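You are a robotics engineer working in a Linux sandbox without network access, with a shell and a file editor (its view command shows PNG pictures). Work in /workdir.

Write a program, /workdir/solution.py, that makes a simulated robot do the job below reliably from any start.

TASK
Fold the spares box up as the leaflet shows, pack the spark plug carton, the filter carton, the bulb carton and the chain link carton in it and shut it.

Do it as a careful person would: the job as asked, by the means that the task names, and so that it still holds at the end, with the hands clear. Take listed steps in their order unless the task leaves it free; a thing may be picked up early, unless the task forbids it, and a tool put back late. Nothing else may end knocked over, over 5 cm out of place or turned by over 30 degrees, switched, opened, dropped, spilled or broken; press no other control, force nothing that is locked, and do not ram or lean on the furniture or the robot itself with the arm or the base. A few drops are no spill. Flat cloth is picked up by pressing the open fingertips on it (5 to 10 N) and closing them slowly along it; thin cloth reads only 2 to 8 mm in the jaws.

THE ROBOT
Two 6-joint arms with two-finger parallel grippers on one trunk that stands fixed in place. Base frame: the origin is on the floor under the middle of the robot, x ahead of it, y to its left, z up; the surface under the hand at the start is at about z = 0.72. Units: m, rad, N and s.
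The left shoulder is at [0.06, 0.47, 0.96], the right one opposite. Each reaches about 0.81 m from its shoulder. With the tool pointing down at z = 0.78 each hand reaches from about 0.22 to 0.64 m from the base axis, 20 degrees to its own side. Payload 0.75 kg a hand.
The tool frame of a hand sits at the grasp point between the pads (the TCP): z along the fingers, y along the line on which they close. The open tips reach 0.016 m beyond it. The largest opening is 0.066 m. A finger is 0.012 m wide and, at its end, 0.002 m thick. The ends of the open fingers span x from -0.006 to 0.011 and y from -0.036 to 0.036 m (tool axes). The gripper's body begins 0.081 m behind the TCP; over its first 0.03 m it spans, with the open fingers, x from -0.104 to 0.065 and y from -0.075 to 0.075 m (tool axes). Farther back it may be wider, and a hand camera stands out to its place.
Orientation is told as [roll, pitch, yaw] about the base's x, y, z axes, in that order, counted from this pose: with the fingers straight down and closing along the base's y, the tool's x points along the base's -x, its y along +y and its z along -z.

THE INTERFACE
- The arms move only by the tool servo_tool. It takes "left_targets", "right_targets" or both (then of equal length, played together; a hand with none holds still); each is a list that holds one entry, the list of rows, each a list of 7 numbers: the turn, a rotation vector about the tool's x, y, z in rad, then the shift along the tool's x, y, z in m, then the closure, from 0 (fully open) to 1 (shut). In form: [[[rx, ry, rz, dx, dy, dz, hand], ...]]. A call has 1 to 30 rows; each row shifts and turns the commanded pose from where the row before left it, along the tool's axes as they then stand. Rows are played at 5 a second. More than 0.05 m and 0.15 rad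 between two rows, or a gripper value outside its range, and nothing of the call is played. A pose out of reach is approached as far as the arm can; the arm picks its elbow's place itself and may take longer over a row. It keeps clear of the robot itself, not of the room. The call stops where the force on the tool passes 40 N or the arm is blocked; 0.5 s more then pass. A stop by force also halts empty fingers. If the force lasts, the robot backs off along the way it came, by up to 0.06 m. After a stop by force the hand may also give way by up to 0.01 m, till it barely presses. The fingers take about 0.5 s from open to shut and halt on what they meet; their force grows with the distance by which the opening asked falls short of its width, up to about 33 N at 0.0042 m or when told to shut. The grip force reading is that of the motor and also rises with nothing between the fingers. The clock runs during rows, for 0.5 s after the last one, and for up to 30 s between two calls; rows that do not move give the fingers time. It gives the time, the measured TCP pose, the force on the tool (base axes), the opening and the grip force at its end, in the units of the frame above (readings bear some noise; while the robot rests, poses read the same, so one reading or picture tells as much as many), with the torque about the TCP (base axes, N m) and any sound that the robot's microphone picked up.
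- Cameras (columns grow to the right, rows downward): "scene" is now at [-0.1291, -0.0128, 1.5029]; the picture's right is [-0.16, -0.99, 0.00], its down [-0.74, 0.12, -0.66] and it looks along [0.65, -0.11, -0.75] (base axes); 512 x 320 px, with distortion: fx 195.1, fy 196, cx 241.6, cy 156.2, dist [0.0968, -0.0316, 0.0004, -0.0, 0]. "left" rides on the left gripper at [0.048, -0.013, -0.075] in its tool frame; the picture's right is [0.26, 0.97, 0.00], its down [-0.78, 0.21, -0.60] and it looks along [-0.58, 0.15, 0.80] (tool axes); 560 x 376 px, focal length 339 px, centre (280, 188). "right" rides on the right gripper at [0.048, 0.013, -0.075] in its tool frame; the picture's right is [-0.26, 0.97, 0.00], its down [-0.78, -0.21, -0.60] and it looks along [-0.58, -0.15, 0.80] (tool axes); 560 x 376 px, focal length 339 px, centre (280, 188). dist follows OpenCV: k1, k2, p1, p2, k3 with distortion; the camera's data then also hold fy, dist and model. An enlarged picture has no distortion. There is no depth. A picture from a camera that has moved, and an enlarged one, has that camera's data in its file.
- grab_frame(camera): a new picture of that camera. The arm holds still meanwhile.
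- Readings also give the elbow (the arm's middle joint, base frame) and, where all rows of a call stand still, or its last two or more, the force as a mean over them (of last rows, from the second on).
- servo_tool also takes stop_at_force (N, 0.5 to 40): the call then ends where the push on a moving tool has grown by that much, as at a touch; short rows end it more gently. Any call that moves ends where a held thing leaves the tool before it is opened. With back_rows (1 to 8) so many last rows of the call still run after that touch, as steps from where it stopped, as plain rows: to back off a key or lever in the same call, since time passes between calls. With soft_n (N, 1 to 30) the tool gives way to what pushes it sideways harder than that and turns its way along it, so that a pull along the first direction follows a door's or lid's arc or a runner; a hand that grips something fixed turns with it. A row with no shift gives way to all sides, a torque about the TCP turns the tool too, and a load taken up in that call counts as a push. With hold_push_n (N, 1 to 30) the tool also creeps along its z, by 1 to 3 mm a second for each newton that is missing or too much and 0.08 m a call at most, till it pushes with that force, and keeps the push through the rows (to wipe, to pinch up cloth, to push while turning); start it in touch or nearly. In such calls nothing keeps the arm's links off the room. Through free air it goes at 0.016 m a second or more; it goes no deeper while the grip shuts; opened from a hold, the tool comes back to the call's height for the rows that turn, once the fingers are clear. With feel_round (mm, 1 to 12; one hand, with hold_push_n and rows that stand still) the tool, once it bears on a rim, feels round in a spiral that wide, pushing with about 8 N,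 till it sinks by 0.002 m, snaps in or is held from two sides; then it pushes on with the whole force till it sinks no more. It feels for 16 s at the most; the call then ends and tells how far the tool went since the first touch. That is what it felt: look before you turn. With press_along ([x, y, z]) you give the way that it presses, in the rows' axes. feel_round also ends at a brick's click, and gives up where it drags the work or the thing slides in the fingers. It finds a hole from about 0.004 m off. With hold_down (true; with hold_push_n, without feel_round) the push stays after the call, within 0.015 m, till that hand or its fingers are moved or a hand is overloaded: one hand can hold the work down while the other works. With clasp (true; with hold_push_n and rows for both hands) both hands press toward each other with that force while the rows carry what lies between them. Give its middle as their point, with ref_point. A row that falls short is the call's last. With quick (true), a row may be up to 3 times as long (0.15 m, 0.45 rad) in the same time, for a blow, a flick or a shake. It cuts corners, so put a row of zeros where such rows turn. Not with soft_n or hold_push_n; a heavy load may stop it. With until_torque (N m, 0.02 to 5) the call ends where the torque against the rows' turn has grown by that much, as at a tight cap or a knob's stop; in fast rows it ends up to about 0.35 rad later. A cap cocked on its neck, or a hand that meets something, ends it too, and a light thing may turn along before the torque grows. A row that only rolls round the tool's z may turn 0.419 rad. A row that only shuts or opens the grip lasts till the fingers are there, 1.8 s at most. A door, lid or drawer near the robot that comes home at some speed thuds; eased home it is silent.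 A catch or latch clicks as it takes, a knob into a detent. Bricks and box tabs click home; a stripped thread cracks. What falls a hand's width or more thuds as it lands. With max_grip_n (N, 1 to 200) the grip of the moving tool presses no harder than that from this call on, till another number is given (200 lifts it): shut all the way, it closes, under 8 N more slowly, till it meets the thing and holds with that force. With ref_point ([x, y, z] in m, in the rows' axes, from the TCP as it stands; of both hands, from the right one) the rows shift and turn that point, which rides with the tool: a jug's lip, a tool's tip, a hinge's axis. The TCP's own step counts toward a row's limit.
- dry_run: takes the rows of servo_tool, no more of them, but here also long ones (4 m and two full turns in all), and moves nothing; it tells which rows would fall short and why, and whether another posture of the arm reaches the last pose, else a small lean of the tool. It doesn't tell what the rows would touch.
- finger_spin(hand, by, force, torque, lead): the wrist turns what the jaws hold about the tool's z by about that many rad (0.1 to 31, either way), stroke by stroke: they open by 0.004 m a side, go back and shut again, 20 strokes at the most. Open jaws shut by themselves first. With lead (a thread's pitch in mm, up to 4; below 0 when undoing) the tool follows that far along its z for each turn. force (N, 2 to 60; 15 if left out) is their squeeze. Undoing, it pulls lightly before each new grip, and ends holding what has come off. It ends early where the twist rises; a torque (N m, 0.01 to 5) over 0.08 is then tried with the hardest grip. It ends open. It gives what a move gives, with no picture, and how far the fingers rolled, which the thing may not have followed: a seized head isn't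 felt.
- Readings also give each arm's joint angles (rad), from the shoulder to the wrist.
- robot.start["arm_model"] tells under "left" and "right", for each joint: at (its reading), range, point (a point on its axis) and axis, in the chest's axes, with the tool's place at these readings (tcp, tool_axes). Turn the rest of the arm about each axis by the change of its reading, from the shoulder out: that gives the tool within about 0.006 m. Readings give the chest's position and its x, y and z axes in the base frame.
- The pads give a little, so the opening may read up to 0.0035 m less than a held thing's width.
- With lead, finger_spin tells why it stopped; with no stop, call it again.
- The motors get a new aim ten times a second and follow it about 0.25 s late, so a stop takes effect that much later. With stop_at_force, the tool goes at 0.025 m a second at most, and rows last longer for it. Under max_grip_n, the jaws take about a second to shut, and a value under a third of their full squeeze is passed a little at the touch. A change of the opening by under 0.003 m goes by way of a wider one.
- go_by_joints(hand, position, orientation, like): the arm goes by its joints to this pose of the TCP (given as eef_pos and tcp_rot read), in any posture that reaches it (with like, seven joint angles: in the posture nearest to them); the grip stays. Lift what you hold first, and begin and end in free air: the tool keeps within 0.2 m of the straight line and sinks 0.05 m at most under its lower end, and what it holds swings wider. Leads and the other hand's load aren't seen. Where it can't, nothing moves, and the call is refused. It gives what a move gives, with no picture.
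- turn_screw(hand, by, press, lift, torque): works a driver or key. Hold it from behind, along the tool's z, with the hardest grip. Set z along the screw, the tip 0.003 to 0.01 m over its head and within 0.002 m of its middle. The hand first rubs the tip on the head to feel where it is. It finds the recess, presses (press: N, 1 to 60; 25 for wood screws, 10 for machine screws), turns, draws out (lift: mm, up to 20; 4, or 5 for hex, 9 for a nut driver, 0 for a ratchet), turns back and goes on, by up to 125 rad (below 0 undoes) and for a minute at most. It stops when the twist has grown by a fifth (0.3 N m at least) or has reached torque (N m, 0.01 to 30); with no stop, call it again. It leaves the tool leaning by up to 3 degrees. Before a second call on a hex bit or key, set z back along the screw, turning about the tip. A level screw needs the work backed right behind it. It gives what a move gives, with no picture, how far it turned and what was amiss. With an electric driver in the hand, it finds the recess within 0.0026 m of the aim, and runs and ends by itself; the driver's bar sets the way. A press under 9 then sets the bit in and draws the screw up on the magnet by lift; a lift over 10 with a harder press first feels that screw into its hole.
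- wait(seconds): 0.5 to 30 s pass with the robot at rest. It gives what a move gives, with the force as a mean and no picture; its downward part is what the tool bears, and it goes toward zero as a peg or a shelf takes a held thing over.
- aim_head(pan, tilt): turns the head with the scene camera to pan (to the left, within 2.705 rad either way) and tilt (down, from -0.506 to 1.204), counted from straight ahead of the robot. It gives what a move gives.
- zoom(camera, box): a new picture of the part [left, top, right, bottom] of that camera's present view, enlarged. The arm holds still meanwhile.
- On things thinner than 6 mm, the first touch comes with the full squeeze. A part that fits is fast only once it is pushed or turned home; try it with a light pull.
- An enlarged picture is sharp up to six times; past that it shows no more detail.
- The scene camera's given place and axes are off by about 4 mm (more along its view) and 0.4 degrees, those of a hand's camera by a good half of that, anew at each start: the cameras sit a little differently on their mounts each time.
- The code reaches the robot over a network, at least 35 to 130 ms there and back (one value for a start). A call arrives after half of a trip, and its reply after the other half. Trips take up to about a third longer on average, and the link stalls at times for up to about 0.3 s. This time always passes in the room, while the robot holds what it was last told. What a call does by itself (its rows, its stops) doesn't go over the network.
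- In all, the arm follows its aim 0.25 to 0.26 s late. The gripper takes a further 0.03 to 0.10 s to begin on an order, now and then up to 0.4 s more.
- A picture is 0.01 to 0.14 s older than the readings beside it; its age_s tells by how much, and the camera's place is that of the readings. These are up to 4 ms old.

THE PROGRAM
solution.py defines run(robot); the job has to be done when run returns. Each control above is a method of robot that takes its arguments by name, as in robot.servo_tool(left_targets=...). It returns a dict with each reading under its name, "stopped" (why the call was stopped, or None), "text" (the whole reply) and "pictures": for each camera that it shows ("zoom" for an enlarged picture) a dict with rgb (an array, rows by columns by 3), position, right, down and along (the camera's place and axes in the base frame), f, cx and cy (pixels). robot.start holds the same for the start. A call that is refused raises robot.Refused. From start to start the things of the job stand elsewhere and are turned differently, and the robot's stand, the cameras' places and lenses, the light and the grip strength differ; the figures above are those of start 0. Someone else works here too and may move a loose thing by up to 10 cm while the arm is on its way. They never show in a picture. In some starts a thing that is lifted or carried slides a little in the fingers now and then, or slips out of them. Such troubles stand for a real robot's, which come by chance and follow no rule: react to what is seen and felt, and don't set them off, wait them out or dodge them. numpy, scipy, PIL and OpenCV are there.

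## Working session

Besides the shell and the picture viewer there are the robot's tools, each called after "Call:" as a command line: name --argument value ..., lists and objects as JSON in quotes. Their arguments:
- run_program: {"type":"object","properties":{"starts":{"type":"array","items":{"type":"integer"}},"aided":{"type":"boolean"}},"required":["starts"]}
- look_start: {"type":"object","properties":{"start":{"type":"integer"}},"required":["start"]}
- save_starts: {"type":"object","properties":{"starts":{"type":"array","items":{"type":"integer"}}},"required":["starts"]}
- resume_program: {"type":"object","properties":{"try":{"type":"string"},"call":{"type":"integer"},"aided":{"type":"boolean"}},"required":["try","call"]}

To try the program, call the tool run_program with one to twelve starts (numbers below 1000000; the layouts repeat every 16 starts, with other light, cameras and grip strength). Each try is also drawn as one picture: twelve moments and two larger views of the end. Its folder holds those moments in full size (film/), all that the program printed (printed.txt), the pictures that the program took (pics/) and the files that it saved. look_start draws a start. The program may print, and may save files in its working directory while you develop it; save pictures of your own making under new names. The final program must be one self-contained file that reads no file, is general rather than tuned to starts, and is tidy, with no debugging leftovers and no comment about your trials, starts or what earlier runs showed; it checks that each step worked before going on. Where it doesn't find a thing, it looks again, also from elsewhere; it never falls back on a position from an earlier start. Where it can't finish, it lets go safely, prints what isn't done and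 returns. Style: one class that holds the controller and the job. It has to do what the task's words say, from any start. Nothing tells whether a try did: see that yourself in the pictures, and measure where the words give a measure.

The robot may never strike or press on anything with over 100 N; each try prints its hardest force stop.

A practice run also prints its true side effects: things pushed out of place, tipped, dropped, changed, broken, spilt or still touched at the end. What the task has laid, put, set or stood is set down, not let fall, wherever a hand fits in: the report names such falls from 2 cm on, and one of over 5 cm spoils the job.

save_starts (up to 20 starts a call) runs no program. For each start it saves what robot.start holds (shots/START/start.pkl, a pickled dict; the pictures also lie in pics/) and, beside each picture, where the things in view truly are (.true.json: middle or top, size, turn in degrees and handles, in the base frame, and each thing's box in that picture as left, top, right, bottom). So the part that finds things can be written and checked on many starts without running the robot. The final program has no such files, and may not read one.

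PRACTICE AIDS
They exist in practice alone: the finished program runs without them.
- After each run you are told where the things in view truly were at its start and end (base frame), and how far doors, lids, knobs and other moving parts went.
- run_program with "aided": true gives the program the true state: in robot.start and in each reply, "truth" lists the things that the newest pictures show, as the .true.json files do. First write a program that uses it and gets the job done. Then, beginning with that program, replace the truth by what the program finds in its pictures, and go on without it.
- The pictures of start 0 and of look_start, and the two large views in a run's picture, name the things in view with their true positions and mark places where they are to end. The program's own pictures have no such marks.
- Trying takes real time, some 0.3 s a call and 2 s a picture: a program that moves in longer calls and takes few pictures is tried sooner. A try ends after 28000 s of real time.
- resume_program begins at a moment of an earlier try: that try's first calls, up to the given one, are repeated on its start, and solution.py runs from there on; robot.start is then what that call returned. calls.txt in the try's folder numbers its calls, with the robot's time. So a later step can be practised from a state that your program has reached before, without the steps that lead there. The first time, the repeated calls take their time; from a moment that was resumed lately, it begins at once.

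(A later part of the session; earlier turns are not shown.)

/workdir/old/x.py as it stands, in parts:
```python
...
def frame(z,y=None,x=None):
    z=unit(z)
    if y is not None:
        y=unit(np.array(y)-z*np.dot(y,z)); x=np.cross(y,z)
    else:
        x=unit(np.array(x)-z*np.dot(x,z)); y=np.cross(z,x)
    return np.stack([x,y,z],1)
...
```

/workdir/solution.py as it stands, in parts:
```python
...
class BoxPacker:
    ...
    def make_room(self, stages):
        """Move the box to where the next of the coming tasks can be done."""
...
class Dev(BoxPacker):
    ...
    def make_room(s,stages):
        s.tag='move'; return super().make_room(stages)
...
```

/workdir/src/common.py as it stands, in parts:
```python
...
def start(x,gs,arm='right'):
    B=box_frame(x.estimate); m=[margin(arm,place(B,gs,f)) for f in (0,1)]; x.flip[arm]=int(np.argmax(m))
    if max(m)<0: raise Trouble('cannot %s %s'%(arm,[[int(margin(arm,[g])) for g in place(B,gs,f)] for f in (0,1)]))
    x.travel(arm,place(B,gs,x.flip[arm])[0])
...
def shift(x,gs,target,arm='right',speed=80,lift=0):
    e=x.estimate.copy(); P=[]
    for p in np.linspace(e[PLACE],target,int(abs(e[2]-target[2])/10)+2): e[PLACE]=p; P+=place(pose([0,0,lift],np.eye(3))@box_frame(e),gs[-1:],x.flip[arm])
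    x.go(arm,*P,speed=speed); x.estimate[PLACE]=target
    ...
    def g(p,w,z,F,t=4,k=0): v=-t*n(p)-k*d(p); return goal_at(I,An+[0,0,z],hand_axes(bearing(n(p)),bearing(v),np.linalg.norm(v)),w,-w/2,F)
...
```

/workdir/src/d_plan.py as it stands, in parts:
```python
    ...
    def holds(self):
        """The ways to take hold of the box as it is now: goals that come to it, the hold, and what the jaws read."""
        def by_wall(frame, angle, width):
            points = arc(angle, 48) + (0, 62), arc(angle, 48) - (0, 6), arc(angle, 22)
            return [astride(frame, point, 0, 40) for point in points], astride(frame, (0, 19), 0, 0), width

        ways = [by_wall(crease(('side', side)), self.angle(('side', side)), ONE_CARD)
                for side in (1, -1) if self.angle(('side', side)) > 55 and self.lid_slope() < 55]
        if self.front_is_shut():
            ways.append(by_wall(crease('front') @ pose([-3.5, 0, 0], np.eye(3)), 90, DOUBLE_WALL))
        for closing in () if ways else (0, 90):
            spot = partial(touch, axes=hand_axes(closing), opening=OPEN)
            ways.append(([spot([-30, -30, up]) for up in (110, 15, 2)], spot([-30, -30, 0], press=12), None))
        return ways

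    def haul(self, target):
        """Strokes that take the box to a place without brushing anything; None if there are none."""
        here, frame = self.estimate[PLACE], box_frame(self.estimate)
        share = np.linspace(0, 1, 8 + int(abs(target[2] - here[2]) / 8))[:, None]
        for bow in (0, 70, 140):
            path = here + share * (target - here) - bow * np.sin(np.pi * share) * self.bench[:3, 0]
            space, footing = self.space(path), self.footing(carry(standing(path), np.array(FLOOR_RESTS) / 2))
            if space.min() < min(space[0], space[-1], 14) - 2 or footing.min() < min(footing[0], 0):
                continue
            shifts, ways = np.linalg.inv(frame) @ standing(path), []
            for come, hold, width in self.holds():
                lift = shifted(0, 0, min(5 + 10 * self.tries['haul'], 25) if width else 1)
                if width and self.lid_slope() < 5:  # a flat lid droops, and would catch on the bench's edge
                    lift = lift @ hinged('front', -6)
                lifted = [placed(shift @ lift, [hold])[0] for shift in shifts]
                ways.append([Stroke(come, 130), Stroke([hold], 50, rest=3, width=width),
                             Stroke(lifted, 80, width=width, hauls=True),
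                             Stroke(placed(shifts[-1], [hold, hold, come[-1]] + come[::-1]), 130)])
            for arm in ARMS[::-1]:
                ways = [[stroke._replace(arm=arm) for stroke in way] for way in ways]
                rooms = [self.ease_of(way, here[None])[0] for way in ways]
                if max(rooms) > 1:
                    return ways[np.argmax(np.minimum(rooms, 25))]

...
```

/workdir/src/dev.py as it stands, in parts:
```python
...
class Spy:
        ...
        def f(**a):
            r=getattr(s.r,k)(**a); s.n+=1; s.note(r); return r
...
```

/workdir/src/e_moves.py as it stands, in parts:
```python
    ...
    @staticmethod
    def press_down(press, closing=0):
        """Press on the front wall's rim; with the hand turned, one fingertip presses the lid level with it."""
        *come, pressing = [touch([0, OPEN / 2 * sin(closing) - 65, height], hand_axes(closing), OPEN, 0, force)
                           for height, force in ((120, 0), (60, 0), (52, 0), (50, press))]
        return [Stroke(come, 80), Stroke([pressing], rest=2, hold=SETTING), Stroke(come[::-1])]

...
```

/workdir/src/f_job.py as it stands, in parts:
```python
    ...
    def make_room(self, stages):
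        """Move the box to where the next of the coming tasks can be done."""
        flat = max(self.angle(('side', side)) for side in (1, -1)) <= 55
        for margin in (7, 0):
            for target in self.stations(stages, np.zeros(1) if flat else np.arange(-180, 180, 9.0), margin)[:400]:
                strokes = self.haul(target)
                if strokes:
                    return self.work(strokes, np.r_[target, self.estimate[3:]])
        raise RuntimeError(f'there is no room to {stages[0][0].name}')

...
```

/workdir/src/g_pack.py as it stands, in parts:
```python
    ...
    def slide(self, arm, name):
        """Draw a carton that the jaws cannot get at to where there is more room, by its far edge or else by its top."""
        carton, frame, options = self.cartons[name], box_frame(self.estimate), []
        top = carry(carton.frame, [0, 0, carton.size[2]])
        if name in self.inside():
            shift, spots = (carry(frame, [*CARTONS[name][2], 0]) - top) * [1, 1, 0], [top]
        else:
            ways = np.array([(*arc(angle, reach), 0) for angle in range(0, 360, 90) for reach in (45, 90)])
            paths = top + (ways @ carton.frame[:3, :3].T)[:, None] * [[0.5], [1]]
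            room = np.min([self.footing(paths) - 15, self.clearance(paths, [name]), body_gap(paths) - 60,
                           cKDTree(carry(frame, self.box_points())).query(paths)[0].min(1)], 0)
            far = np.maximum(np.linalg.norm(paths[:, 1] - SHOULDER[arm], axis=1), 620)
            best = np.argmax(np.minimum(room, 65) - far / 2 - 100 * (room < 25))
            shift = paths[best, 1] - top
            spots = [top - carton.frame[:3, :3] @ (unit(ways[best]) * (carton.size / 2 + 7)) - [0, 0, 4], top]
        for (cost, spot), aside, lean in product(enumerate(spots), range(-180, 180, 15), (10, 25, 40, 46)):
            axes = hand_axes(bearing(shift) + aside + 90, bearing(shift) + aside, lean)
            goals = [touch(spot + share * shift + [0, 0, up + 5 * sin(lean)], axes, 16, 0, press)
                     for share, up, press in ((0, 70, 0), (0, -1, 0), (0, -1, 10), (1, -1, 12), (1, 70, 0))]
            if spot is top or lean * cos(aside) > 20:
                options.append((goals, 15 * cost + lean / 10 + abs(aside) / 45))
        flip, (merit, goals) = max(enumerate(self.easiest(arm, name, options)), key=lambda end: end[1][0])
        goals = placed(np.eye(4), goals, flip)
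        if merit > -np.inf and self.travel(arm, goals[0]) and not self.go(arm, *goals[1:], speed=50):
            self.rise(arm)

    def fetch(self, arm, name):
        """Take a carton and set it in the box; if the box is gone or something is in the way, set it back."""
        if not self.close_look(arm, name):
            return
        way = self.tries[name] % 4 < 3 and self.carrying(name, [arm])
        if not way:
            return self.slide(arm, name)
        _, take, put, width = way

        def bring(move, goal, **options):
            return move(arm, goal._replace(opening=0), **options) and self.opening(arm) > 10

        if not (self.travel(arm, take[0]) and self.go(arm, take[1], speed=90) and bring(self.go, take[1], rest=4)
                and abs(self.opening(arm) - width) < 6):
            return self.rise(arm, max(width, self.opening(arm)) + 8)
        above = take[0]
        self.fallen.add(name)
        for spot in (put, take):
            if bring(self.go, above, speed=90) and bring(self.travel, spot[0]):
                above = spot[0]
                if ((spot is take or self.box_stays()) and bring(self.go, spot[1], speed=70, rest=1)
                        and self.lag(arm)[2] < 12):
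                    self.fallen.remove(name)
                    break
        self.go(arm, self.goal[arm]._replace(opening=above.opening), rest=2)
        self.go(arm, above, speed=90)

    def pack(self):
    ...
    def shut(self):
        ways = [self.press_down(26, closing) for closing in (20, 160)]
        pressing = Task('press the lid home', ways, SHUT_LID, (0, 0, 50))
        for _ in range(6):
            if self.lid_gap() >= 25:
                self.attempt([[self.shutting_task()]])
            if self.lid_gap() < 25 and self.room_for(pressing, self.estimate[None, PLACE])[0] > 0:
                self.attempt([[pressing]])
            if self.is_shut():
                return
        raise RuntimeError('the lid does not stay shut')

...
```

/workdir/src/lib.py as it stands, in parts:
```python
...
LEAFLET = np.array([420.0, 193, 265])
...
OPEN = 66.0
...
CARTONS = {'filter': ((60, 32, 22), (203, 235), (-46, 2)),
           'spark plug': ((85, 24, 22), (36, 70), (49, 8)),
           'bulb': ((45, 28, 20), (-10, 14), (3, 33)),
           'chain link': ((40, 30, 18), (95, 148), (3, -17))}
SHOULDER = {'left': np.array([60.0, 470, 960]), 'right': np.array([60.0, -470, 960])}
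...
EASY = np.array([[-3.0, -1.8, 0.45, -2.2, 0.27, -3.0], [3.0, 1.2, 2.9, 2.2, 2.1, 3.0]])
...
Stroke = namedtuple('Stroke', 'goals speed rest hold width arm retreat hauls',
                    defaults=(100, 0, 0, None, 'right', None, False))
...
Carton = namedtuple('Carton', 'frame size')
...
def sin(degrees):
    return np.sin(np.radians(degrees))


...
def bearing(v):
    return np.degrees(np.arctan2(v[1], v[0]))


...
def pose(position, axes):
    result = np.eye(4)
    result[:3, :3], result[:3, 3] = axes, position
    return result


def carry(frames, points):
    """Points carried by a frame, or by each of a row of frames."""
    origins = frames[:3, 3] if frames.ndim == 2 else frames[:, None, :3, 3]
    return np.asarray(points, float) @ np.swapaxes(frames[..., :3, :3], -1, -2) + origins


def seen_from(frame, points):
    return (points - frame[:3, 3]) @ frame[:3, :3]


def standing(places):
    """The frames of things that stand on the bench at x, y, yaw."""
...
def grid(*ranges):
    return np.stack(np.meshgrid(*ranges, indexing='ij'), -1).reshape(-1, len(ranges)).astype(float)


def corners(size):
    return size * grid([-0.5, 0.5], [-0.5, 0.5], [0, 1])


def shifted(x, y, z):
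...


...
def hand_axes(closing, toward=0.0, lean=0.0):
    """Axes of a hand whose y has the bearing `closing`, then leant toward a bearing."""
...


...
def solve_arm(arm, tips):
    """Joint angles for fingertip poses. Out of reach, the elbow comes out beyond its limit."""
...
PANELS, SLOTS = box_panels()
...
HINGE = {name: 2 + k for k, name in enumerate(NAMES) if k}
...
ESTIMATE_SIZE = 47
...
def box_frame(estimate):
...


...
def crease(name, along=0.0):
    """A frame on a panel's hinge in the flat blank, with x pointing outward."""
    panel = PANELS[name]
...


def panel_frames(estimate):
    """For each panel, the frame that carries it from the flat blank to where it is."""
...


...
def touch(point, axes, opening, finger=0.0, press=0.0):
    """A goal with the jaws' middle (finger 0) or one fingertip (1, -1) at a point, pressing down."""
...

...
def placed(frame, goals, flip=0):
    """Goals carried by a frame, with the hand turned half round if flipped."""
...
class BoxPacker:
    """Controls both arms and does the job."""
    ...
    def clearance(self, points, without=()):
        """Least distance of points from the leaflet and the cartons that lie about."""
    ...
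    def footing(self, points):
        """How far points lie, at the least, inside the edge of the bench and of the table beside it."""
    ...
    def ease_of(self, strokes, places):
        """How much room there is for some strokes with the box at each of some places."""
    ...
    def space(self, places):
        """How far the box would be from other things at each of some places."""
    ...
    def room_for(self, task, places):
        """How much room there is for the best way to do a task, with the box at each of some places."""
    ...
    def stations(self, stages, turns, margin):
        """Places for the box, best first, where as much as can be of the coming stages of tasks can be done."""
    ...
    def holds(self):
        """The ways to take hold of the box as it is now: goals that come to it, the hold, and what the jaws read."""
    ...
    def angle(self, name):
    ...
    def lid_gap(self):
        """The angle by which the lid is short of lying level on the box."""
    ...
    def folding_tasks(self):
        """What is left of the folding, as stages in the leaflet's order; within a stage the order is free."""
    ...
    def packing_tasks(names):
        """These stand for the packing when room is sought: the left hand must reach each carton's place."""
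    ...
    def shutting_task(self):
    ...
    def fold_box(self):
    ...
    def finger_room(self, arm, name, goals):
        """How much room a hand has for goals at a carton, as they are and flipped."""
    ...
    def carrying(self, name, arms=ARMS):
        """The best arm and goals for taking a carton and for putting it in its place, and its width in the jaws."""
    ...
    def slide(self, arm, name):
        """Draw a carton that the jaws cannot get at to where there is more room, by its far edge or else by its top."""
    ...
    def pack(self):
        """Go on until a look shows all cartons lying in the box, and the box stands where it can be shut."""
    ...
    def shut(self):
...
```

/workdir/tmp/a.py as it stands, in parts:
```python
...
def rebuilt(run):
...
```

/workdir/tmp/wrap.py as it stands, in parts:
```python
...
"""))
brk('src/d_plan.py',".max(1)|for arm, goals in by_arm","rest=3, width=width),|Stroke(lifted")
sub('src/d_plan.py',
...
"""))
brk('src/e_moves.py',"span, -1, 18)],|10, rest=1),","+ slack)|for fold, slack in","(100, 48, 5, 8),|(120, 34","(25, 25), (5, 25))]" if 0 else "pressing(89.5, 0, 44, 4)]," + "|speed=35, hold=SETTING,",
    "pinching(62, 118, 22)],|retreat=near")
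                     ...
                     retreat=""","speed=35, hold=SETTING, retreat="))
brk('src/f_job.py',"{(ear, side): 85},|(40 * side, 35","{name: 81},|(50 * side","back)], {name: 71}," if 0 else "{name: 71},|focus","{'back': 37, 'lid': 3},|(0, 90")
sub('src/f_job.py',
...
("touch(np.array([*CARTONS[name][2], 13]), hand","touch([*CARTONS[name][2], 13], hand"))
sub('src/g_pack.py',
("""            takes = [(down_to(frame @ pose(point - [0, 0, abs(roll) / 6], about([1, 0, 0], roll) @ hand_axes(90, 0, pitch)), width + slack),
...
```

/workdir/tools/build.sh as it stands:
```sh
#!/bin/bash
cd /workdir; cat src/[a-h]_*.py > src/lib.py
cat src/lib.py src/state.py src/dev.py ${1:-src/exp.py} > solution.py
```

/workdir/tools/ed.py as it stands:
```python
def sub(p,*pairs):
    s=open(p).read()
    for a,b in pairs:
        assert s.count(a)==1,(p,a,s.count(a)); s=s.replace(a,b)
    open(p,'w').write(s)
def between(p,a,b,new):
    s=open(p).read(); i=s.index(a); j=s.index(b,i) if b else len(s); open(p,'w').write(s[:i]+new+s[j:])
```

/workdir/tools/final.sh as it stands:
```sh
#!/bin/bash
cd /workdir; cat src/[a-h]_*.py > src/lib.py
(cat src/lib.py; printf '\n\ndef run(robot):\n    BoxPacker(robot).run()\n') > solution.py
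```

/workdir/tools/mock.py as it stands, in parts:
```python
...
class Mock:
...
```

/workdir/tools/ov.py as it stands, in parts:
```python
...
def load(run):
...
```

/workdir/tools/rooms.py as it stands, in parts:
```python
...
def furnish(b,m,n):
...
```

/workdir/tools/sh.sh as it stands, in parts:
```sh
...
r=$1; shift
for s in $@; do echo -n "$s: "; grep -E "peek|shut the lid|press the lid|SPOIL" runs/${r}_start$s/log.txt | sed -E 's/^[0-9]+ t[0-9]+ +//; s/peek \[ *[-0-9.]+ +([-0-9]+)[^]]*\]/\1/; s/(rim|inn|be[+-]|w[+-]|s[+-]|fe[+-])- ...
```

View /workdir/runs/066_start118/pics/050_zoom.png

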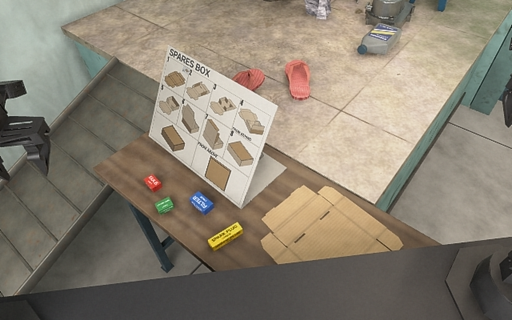

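```bash
cd /workdir; cat tools/rooms.py | head -30; cat > tmp/c.py <<'EOF'
import sys; sys.path.insert(0,'tools'); sys.path.insert(0,'src')
from mock import *
from rooms import furnish
np.set_printoptions(precision=0,suppress=True,linewidth=200)
for N in range(16):
    m=Mock(N); x=BoxPacker(m); x.scene=m.start['pictures']['scene']; furnish(x,m,N)
    rel=lambda F:np.r_[seen_from(x.bench,F[:3,3])[:2],(bearing(F[:,0])-bearing(x.bench[:,0]))]
    print(N,x.bench[:2,3],round(bearing(x.bench[:,0])),'box',rel(box_frame(x.estimate)),'leaf',rel(x.leaflet),x.table_from,*[rel(c.frame)[:2] for c in x.cartons.values()])
EOF
python tmp/c.py
```

```text
import sys; sys.path.insert(0,'tools')
from ov import *
LEAF=[(779,88,44),(695,30,49),(697,5,45),(676,53,45),(795,125,49),(746,-18,45),(613,90,42),(700,8,45),(700,3,45),(735,47,44.5),(707,80,45),(778,90,45),(676,-18,45),(710,85,45),(742,38,44),(787,85,45)]
BEN={1:(428,-120),4:(537,-14),6:(350,-42)}
def furnish(b,m,n):
    n%=16; t=m.tr['spares box']; b.estimate[:3]=np.r_[1000*np.array(t['centre'][:2]),t['yaw']]
    b.leaflet=standing(LEAF[n]); b.bench=standing([*BEN.get(n,np.array(LEAF[n][:2])-[267,129]),45]); b.table_from=-200; b.packed=[]
    b.cartons={k:Carton(standing(np.r_[1000*np.array(m.tr[k+' carton']['centre'][:2]),m.tr[k+' carton']['yaw']]),np.array(CARTONS[k][0],float)) for k in CARTONS}
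def room(n):
    m=Mock(n); b=BoxPacker(m); furnish(b,m,n); return b
0 [512. -41.] 45 box [-136.  -66.  113.] leaf [280. -98.  -1.] -200 [136. 124.] [16. 93.] [354. 116.] [238. 105.]
1 [ 428. -120.] 45 box [-172.  -25.   63.] leaf [295. -83.   4.] -200 [141. 118.] [  6. 128.] [247.  90.] [391. 127.]
2 [ 430. -124.] 45 box [-144.  -62.   69.] leaf [280. -98.   0.] -200 [148.  49.] [312.  50.] [300. 140.] [132. 146.]
3 [409. -76.] 45 box [-182.  -14.   70.] leaf [280. -98.   0.] -200 [287.  61.] [81. 54.] [240. 151.] [ 41. 127.]
4 [537. -14.] 45 box [-192.   55.   60.] leaf [281. -84.   4.] -200 [127. 127.] [52. 96.] [241. 104.] [356. 103.]
5 [ 479. -147.] 45 box [-160.   62.   68.] leaf [280. -98.   0.] -200 [185. 124.] [ 71. 104.] [333.  81.] [153.  48.]
6 [350. -42.] 45 box [-170.  -49.   82.] leaf [279. -93.  -3.] -200 [166.  69.] [ 47. 101.] [325. 105.] [240. 134.]
7 [ 433. -121.] 45 box [-93.   6. 121.] leaf [280. -98.   0.] -200 [247.  37.] [231.  94.] [112. 164.] [327. 139.]
8 [ 433. -126.] 45 box [-142.  -50.  102.] leaf [280. -98.   0.] -200 [332.  80.] [237.  90.] [153. 107.] [358. 154.]
9 [468. -82.] 45 box [-168.  -69.   85.] leaf [280. -98.  -0.] -200 [ 22. 120.] [371. 106.] [293. 127.] [108.  56.]
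10 [440. -49.] 45 box [-135.   52.  108.] leaf [280. -98.   0.] -200 [194. 126.] [100. 117.] [214.  45.] [285. 156.]
11 [511. -39.] 45 box [-114.   59.   76.] leaf [280. -98.   0.] -200 [177.  69.] [134. 163.] [260.  51.] [277. 144.]
12 [ 409. -147.] 45 box [-124.   46.   77.] leaf [280. -98.   0.] -200 [ 95. 131.] [346.  54.] [202. 140.] [260.  68.]
13 [443. -44.] 45 box [-158.  -65.   70.] leaf [280. -98.   0.] -200 [194. 115.] [90. 71.] [-19. 131.] [268.  57.]
14 [475. -91.] 45 box [-120.   42.  112.] leaf [280. -98.  -1.] -200 [375. 151.] [158. 125.] [239.  85.] [304.  69.]
15 [520. -44.] 45 box [-123.  -76.   99.] leaf [280. -98.   0.] -200 [163. 102.] [56. 93.] [368.  91.] [313. 143.]
```

```bash
cd /workdir && cat > tools/stress.py <<'EOF'
"""Planner-only runs on random layouts: stress.py FROM TO | stress.py a,b,c [v]"""
import os; os.environ['OMP_NUM_THREADS']=os.environ['OPENBLAS_NUM_THREADS']='1'
import sys; sys.path.insert(0,'src')
from lib import *
import multiprocessing as mp
np.set_printoptions(precision=0,suppress=True,linewidth=200)
class S(BoxPacker):
    def __init__(s,seed):
        r=s.r=np.random.default_rng(seed); U=r.uniform; s.log=[]; s.tries=Counter(); s.fallen=set(); s.clicks=2; s.cartons={}; s.estimate=np.zeros(ESTIMATE_SIZE); s.notes=[]
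        a,b=U(-85,85),U(-70,70); s.bench=standing([455+.707*(a-b),-78+.707*(a+b),45+U(-3,3)]); s.table_from=-190; y=bearing(s.bench[:,0])
        s.leaflet=standing([*carry(s.bench,[U(255,290),U(-98,-72),0])[:2],y+U(-4,4)])
        while True:
            s.cartons={}; s.estimate[:3]=[*carry(s.bench,[U(-200,-90),U(-78,65),0])[:2],y+U(58,122)]
            if s.space(s.estimate[None,:3])[0]>15: break
        for k in CARTONS:
            while True:
                c=Carton(standing([*carry(s.bench,[U(-20,395),U(37,165),0])[:2],U(0,360)]),np.array(CARTONS[k][0],float))
                if s.clearance(carry(c.frame,corners(c.size)))>20:
                    s.cartons[k]=c
                    if s.space(s.estimate[None,:3])[0]>15: break
                    del s.cartons[k]
    def work(s,strokes,expected,focus=0,doubtful=()):
        before,inside,N=s.estimate,s.inside(),s.r.normal; e=expected.copy(); flat=max(s.angle(('side',k)) for k in (1,-1))<=55
        if any(k.hauls for k in strokes):
            s.log.append('(%d %d %d)'%tuple(e[:3])); d=e[:2]-before[:2]
            e[:3]+=np.r_[-d*min(.5,s.r.uniform(15,40)/(np.linalg.norm(d)+1))+N(0,6,2),N(-2,4)] if flat else N(0,[2,2,1.5])
        else:
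            s.log.append('.'); e[:3]+=N(0,[3,3,1.5])
            for n in doubtful: e[HINGE[n]]+=N(0,1) if n not in('rim','inner') else 0
        s.estimate=e; shift=box_frame(e)@np.linalg.inv(box_frame(before))
        for n in inside: s.cartons[n]=s.cartons[n]._replace(frame=shift@s.cartons[n].frame)
    def fetch(s,arm,name):
        w=s.carrying(name,[arm]); c=s.cartons[name]
        if not w:
            s.log.append('SLIDE'); s.moved=None; s.slide(arm,name)
            if s.moved is not None: s.cartons[name]=c._replace(frame=shifted(*s.moved)@c.frame)
            return
        F=w[2][1].pose@np.linalg.inv(w[1][1].pose)@c.frame; s.cartons[name]=c._replace(frame=standing([*carry(F,[0,0,10])[:2],bearing(F[:,0])])); s.log.append(arm[0])
    def travel(s,*a): return True
    def go(s,arm,*g,**k): s.moved=(g[2].pose-g[1].pose)[:3,3]; return True
    survey=go_home=look=find_cartons=withdraw=lambda *a:None
    def is_shut(s): return s.lid_gap()<5
def one(seed):
    x=S(seed); t=time.time()
    try: x.fold_box(); x.pack(); x.shut(); r='ok' if x.tries['press the lid home'] else 'nopress'
    except RuntimeError as e: r='FAIL '+str(e)
    return seed,r,''.join(x.log),time.time()-t
if __name__=='__main__':
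    seeds=list(map(int,sys.argv[1].strip(',').split(','))) if ',' in sys.argv[1] else range(int(sys.argv[1]),int(sys.argv[2])); M=[]
    for seed,r,log,t in mp.Pool(2).imap_unordered(one,seeds):
        M.append((log.count('('),t,r[0]=='F'))
        if r!='ok' or 'v' in sys.argv or 'SLIDE' in log or log.count('(')>9: print(seed,r,log[-230:],'%.0fs'%t,flush=True)
    print('moves, cpu, fail',np.mean(M,0).round(2).tolist(),len(M))
EOF
timeout 570 python tools/stress.py 0 40
```

```text
12 FAIL there is no room to raise a side  1s
19 FAIL there is no room to raise a side  0s
26 ok ........(380 -356 -29)...(524 -230 106)....(326 -86 180)..lllSLIDEl.. 28s
25 FAIL not in the box: chain link 44 -284 154).(416 -338 112)......(362 -392 -12)...(578 -392 96)....(452 -356 29)..rr(362 -104 -154)SLIDElSLIDESLIDESLIDESLIDESLIDESLIDESLIDESLIDESLIDESLIDESLIDESLIDESLIDESLIDESLIDESLIDESLIDESLIDESLIDESLIDESLIDESLIDESLIDESLIDESLIDE 90s
27 ok ..(434 -248 120)......(380 -356 -34).(380 -320 -11)..(542 -212 114)....(344 -68 184)..lllSLIDEl.. 44s
31 nopress .(326 -248 164).(434 -248 125)......(398 -392 -26)...(542 -248 113)....(344 -86 219)..rlll(452 -14 191). 43s
34 FAIL there is no room to raise a side  1s
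```

```bash
cd /workdir && cat > tmp/d.py <<'EOF'
import sys; sys.path.insert(0,'tools')
from stress import *
def draw(x,extra=()):
    im=np.full((500,500,3),255,np.uint8); P=lambda p:np.int32(np.c_[(420-np.array(p)[:,1])/2.2,(1050-np.array(p)[:,0])/2.2])
    G=np.c_[1050-2.2*grid(range(500),range(500))[:,0],420-2.2*grid(range(500),range(500))[:,1],np.full(250000,720)]
    im[(x.footing(G[:,None])>0).reshape(500,500)]=(200,220,235); im[(G[:,0]<165).reshape(500,500)]-=50
    R=lambda F,s:P(carry(F,np.array([[-1,-1,0],[1,-1,0],[1,1,0],[-1,1,0]])*s/2))
    cv2.polylines(im,[R(x.leaflet,LEAFLET)]+[R(c.frame,c.size) for c in x.cartons.values()],1,(0,0,0))
    for F,p in zip(panel_frames(x.estimate),PANELS.values()): cv2.polylines(im,[P(carry(F,p.outline))],1,(0,0,200))
    for p in P(extra) if len(extra) else (): cv2.circle(im,tuple(map(int,p)),2,(0,150,0),-1)
    return im
if __name__=='__main__':
  ims=[]
  for seed in (12,19,34):
    x=S(seed); st=x.folding_tasks()+[x.packing_tasks(CARTONS),[x.shutting_task()]]; here=x.estimate[:3]
    T=x.stations(st,np.zeros(1),0); print(seed,here,x.bench[:2,3],len(T),x.room_for(st[0][0],here[None]),[x.ease_of([Stroke(c+[h])],here[None]) for c,h,w in x.holds()]); ims.append(draw(x,T))
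  x=S(25); ims.append(draw(x)); print(x.cartons['chain link'].frame[:3,3])
  cv2.imwrite('tmp/m.png',np.hstack(ims))
EOF
python tmp/d.py
```

```text
12 [ 272. -222.  128.] [381. -64.] 38 [-42.] [array([27.]), array([27.])]
19 [ 244. -154.  131.] [403. -45.] 23 [-47.] [array([33.]), array([27.])]
34 [ 207. -170.  107.] [ 359. -101.] 34 [-15.] [array([-13.]), array([-23.])]
[654.  65. 720.]
```

View /workdir/tmp/m.png

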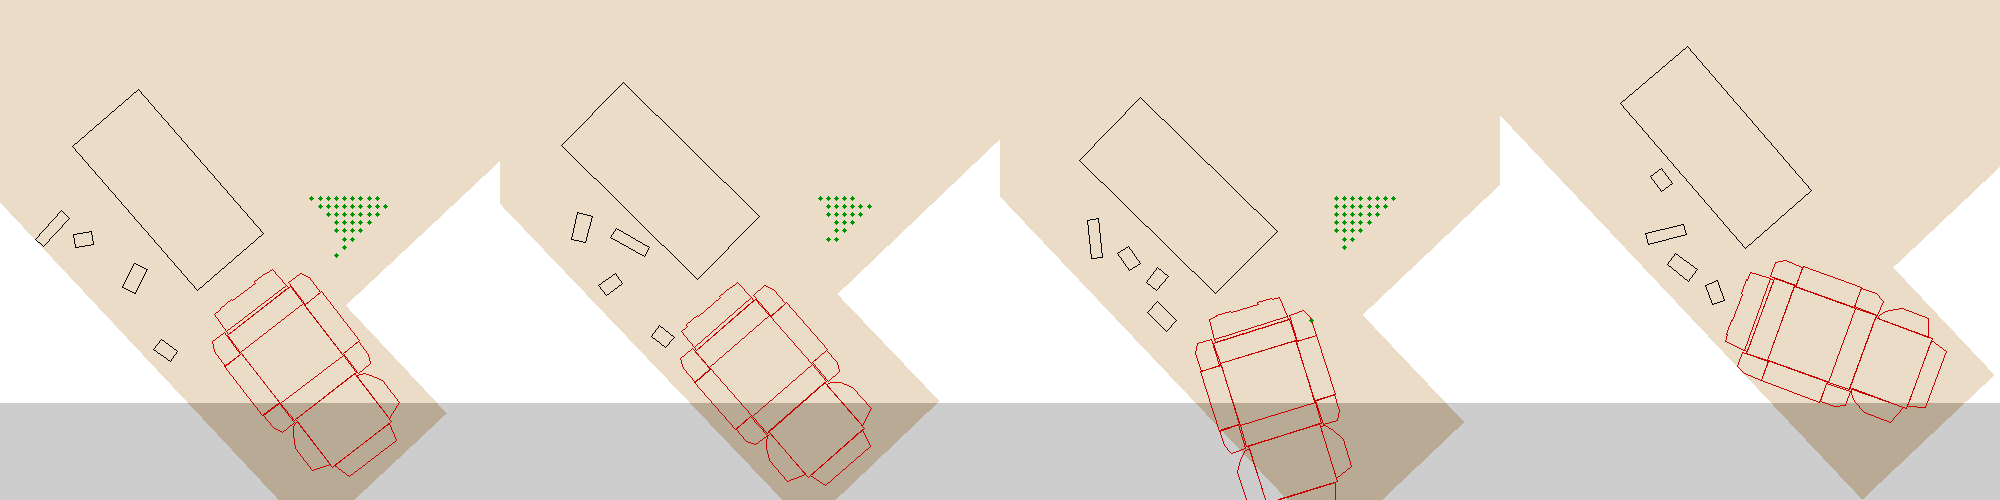

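```bash
cd /workdir && grep -h "BOX MOVED" runs/06*/log.txt runs/059*/log.txt | head; python - <<'EOF'
import sys; sys.path.insert(0,'tools')
from ed import *
sub('src/d_plan.py',
("""        for closing in () if ways else (0, 90):
            spot = partial(touch, axes=hand_axes(closing), opening=OPEN)
            ways.append(([spot([-30, -30, up]) for up in (110, 15, 2)], spot([-30, -30, 0], press=12), None))
        return ways
""","""        return ways or [by_friction(closing) for closing in (0, 90)]
"""),
("""        ways = [by_wall(crease(('side', side))""","""        def by_friction(closing):
            off_plate = max(260 - self.estimate[0], 0) * box_frame(self.estimate)[0, :3]
            *come, hold = [touch(off_plate + [-30, -30, up], hand_axes(closing), OPEN, 0, press)
                           for up, press in ((110, 0), (15, 0), (2, 0), (0, 12))]
            return come, hold, None

        ways = [by_wall(crease(('side', side))"""),
('''    def haul(self, target):
        """Strokes that take the box to a place without brushing anything; None if there are none."""''',
'''    def haul(self, target, slack):
        """Strokes that take the box to a place, cutting corners by `slack` at most; None if there are none."""'''),
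("for bow in (0, 70, 140):","for bow in (0, 70, 35, 105, 140):"),
("if space.min() < min(space[0], space[-1], 14) - 2 or footing.min() < min(footing[0], 0):","if space.min() + slack < min(space[0], space[-1], 14) - 2 or footing.min() + slack < min(footing[0], 0):"))
sub('src/f_job.py',("        for margin in (7, 0):\n","        for margin, slack in ((7, 0), (7, 10), (0, 10), (0, 25)):\n"),("self.haul(target)","self.haul(target, slack)"))
EOF
sh tools/build.sh; python tools/stress.py 12,19,34, v; cat > tmp/e.py <<'EOF'
import sys; sys.path.insert(0,'tools')
from stress import *
x=S(25); c=x.cartons['chain link']; top=carry(c.frame,[0,0,18]); x.cartons={'chain link':c}
for lean in (25,32,40,46,52,58):
  row=[]
  for toward in range(105,200,15):
    G=[touch(top+[0,0,u],hand_axes(toward+90,toward,lean),16) for u in (70,2)]; r=x.finger_room('left','chain link',G); G=placed(np.eye(4),G,r.argmax())
    q=solve_arm('left',np.array([g.pose for g in G])); j=100*np.minimum(q-EASY[0],EASY[1]-q).min(0); row.append('%3.0f(j%d %3.0f)'%(r.max(),j.argmin(),j.min()))
  print(lean,*row)
print(bearing(c.frame[:,0]))
EOF
python tmp/e.py
```

```text
337 t1127 BOX MOVED [ 1.8  1.5 -0.2]
19 ok (578 -338 131).(362 -230 128).(380 -302 100)......(398 -248 222)..(524 -284 86).(506 -266 105)....(326 -104 186)..rlll.. 33s
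12 ok (578 -356 127).(344 -248 129).(524 -356 135)......(470 -320 214)..(524 -284 85).(524 -284 100)....(308 -86 201)..llll(308 -104 175).. 35s
34 ok (542 -356 107)...(362 -320 110)....(434 -356 224)....(506 -320 97)....(326 -140 212)..rlll(326 -104 181).. 41s
moves, cpu, fail [7.0, 36.49, 0.0] 3
25 -25(j2 -25) -25(j2 -25) -25(j2 -25) -25(j2 -25) -25(j2 -25) -25(j2 -25) -25(j2 -25)
32 -25(j2 -25) -25(j2 -25) -25(j2 -25) -17(j1 -17) -25(j2 -25) -25(j2 -25) -25(j2 -25)
40 -26(j1 -26) -11(j1 -11)  -1(j1  -1)   1(j1   1)  -5(j1  -5) -26(j1 -26) -26(j1 -26)
46 -29(j1 -29)  -4(j1  -4)   4(j1   4)   4(j4   4)   0(j1   0) -16(j1 -16) -28(j1 -28)
52 -32(j1 -32)  -2(j1  -2)  -4(j4  -4) -14(j4 -14)   2(j1   2) -12(j1 -12) -31(j1 -31)
58 -24(j1 -24)  -2(j1  -2)  -6(j4  -6) -18(j4 -18)   2(j1   2) -11(j1 -11) -34(j1 -34)
35.07201908279973
```

```bash
cd /workdir && python - <<'EOF'
import sys; sys.path.insert(0,'tools')
from ed import *
sub('src/g_pack.py',("""            axes = hand_axes(bearing(shift) + aside + 90, bearing(shift) + aside, lean)
            goals = [touch(spot + share * shift + [0, 0, up + 5 * sin(lean)], axes, 16, 0, press)
                     for share, up, press in""","""            toward = bearing(shift) + aside
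            axes = [hand_axes(toward + 90, toward, angle) for angle in (lean, min(lean, 36))]
            goals = [touch(spot + end * shift + [0, 0, up + 5 * sin(lean)], axes[end], 16, 0, press)
                     for end, up, press in"""))
sub('tools/stress.py',("if s.space(s.estimate[None,:3])[0]>15: break\n        for k","if s.space(s.estimate[None,:3])[0]>15 and np.hypot(*s.estimate[:2])>290: break\n        for k"),
("        a,b=U(-85,85),U(-70,70);","        a,b=U(-85,85),U(-70,70);"))
EOF
sh tools/build.sh; python tools/stress.py 25,26, v; nohup python tools/stress.py 40 160 > tmp/stress1 2>&1 &
```

```text
26 ok ........(380 -356 -29)...(524 -230 106)....(326 -86 180)..lllSLIDEl.. 29s
25 ok (362 -194 159).(344 -284 154).(416 -338 112)......(362 -392 -12)...(578 -392 96)....(452 -356 29)..rr(362 -104 -154)SLIDEll(380 -86 -173).. 45s
moves, cpu, fail [5.5, 36.8, 0.0] 2
```

```bash
cd /workdir && grep -ho "^[0-9]* t[0-9]* [a-z ]* .*| q[0-9]*" runs/06[346]*/log.txt | sed -E 's/^[0-9]+ t[0-9]+ ([a-z ]*).*q([0-9]+)$/\2 \1/' | sort -n | head -14 | tr '\n' ';'; echo; grep -h "blank" runs/06[2346]*/log.txt | awk '{print $4}' | sort -n | head -5 | tr '\n' ' '; echo; grep -hE "FAILED|SEEK|UNREACH" runs/06[46]*/log.txt | sed -E 's/^[0-9]+ t[0-9]+ //' | cut -c1-40 | sort | uniq -c; sed -n '/fold in a wing/p;/raise a wing/p' runs/066_start110/log.txt | cut -c1-170; sleep 500; cat tmp/stress1
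```

```text
62 spark plug ;85 spark plug ;127 spark plug ;132 shut the lid ;141 shut the lid ;146 spark plug ;150 shut the lid ;164 shut the lid ;165 move ;171 shut the lid ;172 shut the lid ;174 shut the lid ;191 shut the lid ;199 shut the lid ;
0.32 0.33 0.33 0.33 0.33 
      2 FAILED fold in a wing []
      2 FAILED fold in an ear []
      1 FAILED move [65.5]
      2 FAILED raise a side [33.5]
      1 FAILED raise a side [34.1]
      1 FAILED raise a side [34.2]
213 t692 raise a wing [6.2, 2.0] [ 524. -214.  110.] moved [-1. -2.  0.] inn100 w-71 | q660 [-2.  0. -0.] inn-10
223 t730 fold in a wing [] [ 525. -213.  110.] moved [3. 1. 0.] w-95 | q613 [-2.  1. -0.] inn-10
233 t772 raise a wing [6.4, 2.9] [ 524. -204.  112.] moved [1. 8. 2.] inn89 w+71 w-91 | q503 [-0.  1. -2.] 
244 t816 fold in a wing [] [ 523. -200.  112.] moved [-1.  3.  2.] inn100 w+95 w-95 | q605 [-2.  1. -0.] inn-10 lid8 w+-29
254 t855 fold in a wing [] [ 523. -194.  113.] moved [2. 5. 1.]  | q670 [-2.  1. -0.] inn-10 lid6
46 ok ........(380 -356 -34).(398 -356 -19)..(524 -230 108)....(380 -68 187)..lllSLIDEl.. 41s
51 ok ..(434 -194 130)......(380 -356 -32)...(542 -194 114)....(362 -68 188)..lllSLIDEl.. 36s
56 nopress .(362 -212 144).(434 -212 128)......(380 -392 -31)...(542 -266 107)....(416 -50 205)..lllSLIDEl(452 -32 185). 49s
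```

```bash
cd /workdir && grep -H "SOUND" runs/059*/log.txt runs/06*/log.txt | grep -v click | cut -c1-140 | head -20; for f in runs/06[1-6]*/log.txt; do n=$(grep -cE "^[0-9]+ t[0-9]+ (spark plug|bulb|filter|chain link) \[" $f); [ $n -gt 4 ] && echo -n "$(echo $f | cut -c6-17):$n "; done; sleep 560; cat tmp/stress1 | tail -n +4
```

```text
061_start35/:16 061_start40/:5 061_start42/:6 061_start46/:10 062_start48/:5 062_start50/:6 062_start51/:5 062_start52/:5 062_start53/:5 062_start55/:17 062_start57/:6 062_start59/:5 062_start61/:5 062_start62/:5 062_start63/:5 063_start64/:5 063_start65/:7 063_start66/:6 063_start67/:6 063_start69/:6 063_start71/:7 063_start72/:5 063_start73/:6 063_start75/:5 064_start76/:5 064_start77/:5 064_start78/:5 064_start80/:6 064_start81/:6 064_start83/:5 064_start86/:5 066_start113:5 72 FAIL not in the box: filter ..(434 -212 126)......(380 -392 -32)...(542 -248 106)....(380 -68 203)..lllSLIDESLIDESLIDESLIDESLIDESLIDESLIDESLIDESLIDESLIDESLIDESLIDESLIDESLIDESLIDESLIDESLIDESLIDESLIDESLIDESLIDESLIDESLIDESLIDESLIDESLIDESLIDE 71s
79 nopress (416 -194 166).(326 -248 167).(434 -212 133)......(398 -392 -25)...(542 -248 111)....(362 -86 206)..ll(452 -14 196)lSLIDEl. 42s
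80 nopress ..(434 -194 129)......(380 -392 -31)...(542 -248 106)....(398 -50 205)..l(434 -32 197)lSLIDESLIDEll. 50s
92 nopress (380 -284 142)..(452 -284 122)......(380 -410 -32)...(524 -230 110)....(326 -104 208)..rlll(434 -32 189). 38s
93 ok .(326 -248 166).(434 -194 132)......(344 -248 2)...(542 -176 116)....(362 -68 188)..lllSLIDEl.. 37s
```

```bash
cd /workdir && cat > tmp/f.py <<'EOF'
import sys,glob,pickle; sys.path.insert(0,'src')
from lib import *
np.set_printoptions(precision=0,suppress=True)
for f in sorted(glob.glob('runs/06[0-46]*/log.pkl')):
    L=pickle.load(open(f,'rb')); out=[]
    for c in L['calls']:
        if c['r']['stopped'] and (c['tag'] in CARTONS or c['tag']=='move'): out.append('%s n%d z%.0f %s'%(c['tag'],c['n'],1000*c['r'][c['arms'][0]+'_eef_pos'][2]-736,c['r']['stopped'][11:50]))
    if out: print(f[5:17],out[:4])
EOF
python tmp/f.py; for r in 064_start80 066_start113; do grep -E "spark|bulb|filter|chain|STOP" runs/$r/log.txt | grep -v SLIDE | cut -c1-120 | tail -22; done
```

```text
061_start44/ ['move n44 z4 row 17 (right hand): the force on the t']
062_start54/ ['move n85 z20 row 23 (right hand): the arm was blocke']
063_start70/ ['move n170 z46 row 23 (right hand): the arm was blocke', 'move n184 z61 row 15 (right hand): the arm was blocke']
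063_start71/ ['spark plug n290 z81 row 4 (left hand): the held thing left ']
064_start76/ ['move n44 z4 row 16 (right hand): the force on the t']
066_start113 ['filter n284 z73 row 1 (right hand): the held thing left']
314 t1046     spark plug err [0.5 0.9 0. ] -0 [85. 24. 22.] in box [-131.7 -133.7    0. ]
328 t1077 spark plug [23.1] [327. -89. 179.] moved [-1. -1.  1.] inn100 lid-1 tuc69 | q680 [ 1.  1. -1.] inn-7 be+5 be-5
331 t1087     spark plug err [ 0.2  1.  -0.2] -0 [85. 24. 22.] in box [45.3  9.6  2.8]
333 t1092     filter err [2.4 1.8 0. ] -0 [60. 32. 22.] in box [-192.2 -235.9    0. ]
347 t1123 filter [31.0] [327. -89. 179.] moved [-1. -1.  1.]  | q683 [ 1.  1. -1.] inn-7 be+5 be-5
350 t1133     filter err [-0.9  1.2 -0.2] 2 [60. 32. 22.] in box [-41.5   1.2   2.8]
353 t1144     chain link err [-1.7 -2.   0. ] -0 [40. 30. 18.] in box [-271.8 -291.2    0. ]
368 t1180 chain link [29.0] [327. -89. 179.] moved [-1. -1.  1.]  | q687 [ 1.  1. -1.] inn-7 be+5 be-5
371 t1190     chain link err [-0.2  0.5 -0.2] 2 [40. 30. 18.] in box [ 3.1 -8.5  2.8]
373 t1197     bulb err [ 0.6 -0.9  0. ] 0 [45. 28. 20.] in box [-345.8 -384.5    0. ]
383 t1217 bulb [0.0] [327. -89. 179.] moved [-1. -1.  1.]  | q694 [ 1.  1. -1.] inn-7 be+5 be-5
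386 t1228     bulb err [-0.1 -1.3  0. ] 2 [45. 28. 20.] in box [-260.4 -331.     0. ]
388 t1238     chain link err [ 0.6 -0.1 -0.2] 1 [40. 30. 18.] in box [ 2.2 -7.9  2.8]
401 t1256 chain link [29.0] [325. -89. 179.] moved [-3. -1.  1.] inn92 | q863 [1. 1. 0.] be+5 be-5
403 t1266     chain link err [ 0.2  1.5 -0.2] -2 [40. 30. 18.] in box [  5.6 -18.    2.8]
406 t1278     bulb err [-0.6  0.7  0. ] -0 [45. 28. 20.] in box [-264.8 -330.3    0. ]
421 t1314 bulb [26.6] [325. -89. 179.] moved [-1. -1. -0.] inn100 | q688 [0. 1. 0.] inn-7 be+5 be-5
424 t1325     bulb err [-0.   1.8 -0.2] 0 [45. 28. 20.] in box [ 5.7 34.6  2.8]
103 t295    STOP row 1 (right hand): the force on the tool passed 
260 t879     spark plug err [-2.4  0.5  0. ] 1 [85. 24. 22.] in box [  -3.8 -188.8    0. ]
273 t900 spark plug [23.2] [ 374. -211.  190.] moved [-1. -0. -0.]  | q754 [-0.  0.  0.] 
276 t912     spark plug err [-0.1  0.3 -0.2] 1 [85. 24. 22.] in box [52.1  9.1  2.8]
279 t922     filter err [-4.5  5.9  0. ] -2 [60. 32. 22.] in box [-120.2 -262.3    0. ]
284 t930    STOP row 1 (right hand): the held thing left the tool;
291 t938 filter [34.6] [ 374. -211.  190.] moved [ 0. -0. -0.] be+84 | q769 [-0.  0.  0.] 
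294 t952     filter err [-4.4 -1.3  0. ] 1 [60. 32. 22.] in box [-113.8 -270.8    0. ]
313 t1009     chain link err [-4.7  6.5  0. ] -1 [40. 30. 18.] in box [-277.5 -315.8    0. ]
327 t1040 chain link [38.8] [346. -69. 181.] moved [ 1.  0. -0.] be+84 | q696 [-1. -0.  0.] 
330 t1051     chain link err [-3.  -1.  -0.2] 0 [40. 30. 18.] in box [  2.6 -20.5   2.8]
332 t1056     filter err [-1.8  3.2  0. ] 2 [60. 32. 22.] in box [ -98.3 -147.6    0. ]
346 t1087 filter [31.2] [348. -70. 180.] moved [ 3. -1. -1.]  | q712 [-2. -1.  0.] 
349 t1098     filter err [-3.2 -1.5 -0.2] 1 [60. 32. 22.] in box [-45.6  -3.8   2.8]
351 t1104     bulb err [-2.6  4.1  0. ] 1 [45. 28. 20.] in box [-197.6 -191.3    0. ]
365 t1133 bulb [43.3] [349. -73. 180.] moved [ 3. -2. -0.]  | q689 [-2. -1.  1.] 
368 t1145     bulb err [-1.9 -0.2 -0.2] 2 [45. 28. 20.] in box [ 4.4 32.6  2.8]
```

```bash
cd /workdir && cat > tmp/e.py <<'EOF'
import sys; sys.path.insert(0,'tools')
from stress import *
name=sys.argv[2]; x=S(int(sys.argv[1])); c=x.cartons[name]; top=carry(c.frame,[0,0,18]); print({k:seen_from(c.frame,o.frame[:3,3]) for k,o in x.cartons.items()}); x.cartons={name:c}
for lean in (25,32,40,46,52):
  row=[]
  for toward in range(105,200,15):
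    G=[touch(top+[0,0,u],hand_axes(toward+90,toward,lean),16) for u in (70,2)]; r=x.finger_room('left',name,G); G=placed(np.eye(4),G,r.argmax())
    q=solve_arm('left',np.array([g.pose for g in G])); j=100*np.minimum(q-EASY[0],EASY[1]-q).min(0); row.append('%3.0f(j%d %3.0f)'%(r.max(),j.argmin(),j.min()))
  print(lean,*row)
print(bearing(c.frame[:,0]),top,np.linalg.norm((top-SHOULDER['left'])[:2]),x.clearance(carry(c.frame,corners(c.size)),[name]),x.bench[:2,3])
EOF
python tmp/e.py 72 filter; sleep 540; tail -n +9 tmp/stress1
```

```text
{'filter': array([0., 0., 0.]), 'spark plug': array([-92., 120.,   0.]), 'bulb': array([-188.,  105.,    0.]), 'chain link': array([-240.,  167.,    0.])}
25 -25(j2 -25) -25(j2 -25) -25(j2 -25) -25(j2 -25) -25(j2 -25) -25(j2 -25) -25(j2 -25)
32 -25(j2 -25) -25(j2 -25) -25(j2 -25) -25(j2 -25) -25(j2 -25) -25(j2 -25) -25(j2 -25)
40 -25(j2 -25) -26(j1 -26) -26(j1 -26) -18(j1 -18) -13(j1 -13) -26(j1 -26) -26(j1 -26)
46 -28(j1 -28) -28(j1 -28) -29(j1 -29)  -7(j1  -7)  -4(j1  -4) -11(j1 -11) -29(j1 -29)
52 -30(j1 -30) -31(j1 -31) -15(j1 -15)  -3(j1  -3)  -6(j4  -6)  -6(j1  -6) -31(j1 -31)
67.21102766525814 [760. 238. 738.] 737.8007804748398 43.246828201488206 [544. -86.]
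106 nopress ........(380 -356 -28)...(542 -248 107)....(362 -68 210)..llll(434 -32 190). 32s
112 ok (344 -266 153)(344 -266 151)(542 -392 144).(344 -302 144).(488 -356 294).....(470 -356 229)....(506 -320 106)....(326 -140 215)..rl(326 -140 206)ll(326 -104 179).. 40s
120 nopress .(326 -248 166).(434 -230 129)......(380 -392 -30)...(524 -230 112)....(344 -86 218)..rrll(434 -32 191). 42s
```

```bash
cd /workdir && sleep 420; tail -n +12 tmp/stress1; python - <<'EOF'
import sys; sys.path.insert(0,'tools')
from ed import *
sub('src/e_moves.py',("press, closing=0):","press, closing=0, lean=0):"),
("""        *come, pressing = [touch([0, OPEN / 2 * sin(closing) - 65, height], hand_axes(closing), OPEN, 0, force)
""","""        axes = hand_axes(closing, closing + 90, lean)
        *come, pressing = [touch([0, OPEN / 2 * sin(closing) - 65, height], axes, OPEN, 0, force)
"""))
sub('src/g_pack.py',("[self.press_down(26, closing) for closing in (20, 160)]","[self.press_down(26, closing, lean) for closing, lean in ((20, 0), (160, 0), (20, 14), (160, -14))]"),
("""                    self.fallen.remove(name)
                    break
""","""                    self.fallen.remove(name)
                    break
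        else:
            print(f'The {name} carton slipped or could not be set down; it will be picked up again.')
"""))
EOF
```

```text
157 ok (344 -230 157)(362 -248 153)(434 -320 148)(470 -338 143)(524 -374 143).(362 -266 138).(470 -338 145).....(362 -266 109).(470 -284 217)...(506 -284 105)....(326 -86 207)..llll(308 -104 174).. 39s
```

```bash
cd /workdir && sed -i "s/The {name} carton slipped or could not be set down; it will be picked up again./The {name} carton slipped or was stopped on its way./" src/g_pack.py; sleep 45; tail -n 2 tmp/stress1; pgrep -f stress.py; sh tools/build.sh; python tools/stress.py 56,79,92,120, v
```

```text
157 ok (344 -230 157)(362 -248 153)(434 -320 148)(470 -338 143)(524 -374 143).(362 -266 138).(470 -338 145).....(362 -266 109).(470 -284 217)...(506 -284 105)....(326 -86 207)..llll(308 -104 174).. 39s
moves, cpu, fail [5.29, 34.97, 0.01] 120
79 ok (416 -194 166).(326 -248 167).(434 -212 133)......(398 -392 -25)...(542 -248 111)....(362 -86 206)..ll(452 -14 196)lSLIDEl.. 50s
56 ok .(362 -212 144).(434 -212 128)......(380 -392 -31)...(542 -266 107)....(416 -50 205)..lllSLIDEl(452 -32 185).. 53s
92 ok (380 -284 142)..(452 -284 122)......(380 -410 -32)...(524 -230 110)....(326 -104 208)..rlll(434 -32 189).. 44s
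120 ok .(326 -248 166).(434 -230 129)......(380 -392 -30)...(524 -230 112)....(344 -86 218)..rrll(434 -32 191).. 50s
moves, cpu, fail [6.25, 49.25, 0.0] 4
```

```bash
cd /workdir && cat > tmp/b.py <<'EOF'
import sys; sys.path.insert(0,'tmp')
from a import *
x,V=rebuilt('066_start118'); x.work=lambda s,e:print(e[:3],[g.pose[:2,3].round() for g in s[2].goals])
x.make_room(x.folding_tasks()+[x.packing_tasks(CARTONS),[x.shutting_task()]])
EOF
python tmp/b.py; python tools/mock.py 6,5 | tail -4; sh tools/final.sh; python tools/lint.py solution.py; mkdir -p old/r067; cp src/*.py solution.py old/r067
```

```text
[ 542.  -356.   126.8] [array([-30., -30.]), array([-74., -33.]), array([-118.,  -40.]), array([-161.,  -51.]), array([-203.,  -70.]), array([-244.,  -95.]), array([-284., -125.]), array([-324., -159.])]
[ 524 -320 127 ] [ 416 -302 127 ] [ 452 -320 226 ] [ 506 -248 100 ] [ 326 -104 217 ] [ 308 -104 181 ]
layout 6 t 1034 cpu 59
[ 434 -302 113 ] [ 380 -410 -31 ] [ 542 -266 122 ] [344 -86 221 ] [398 -68 185 ]
layout 5 t 1024 cpu 58
```

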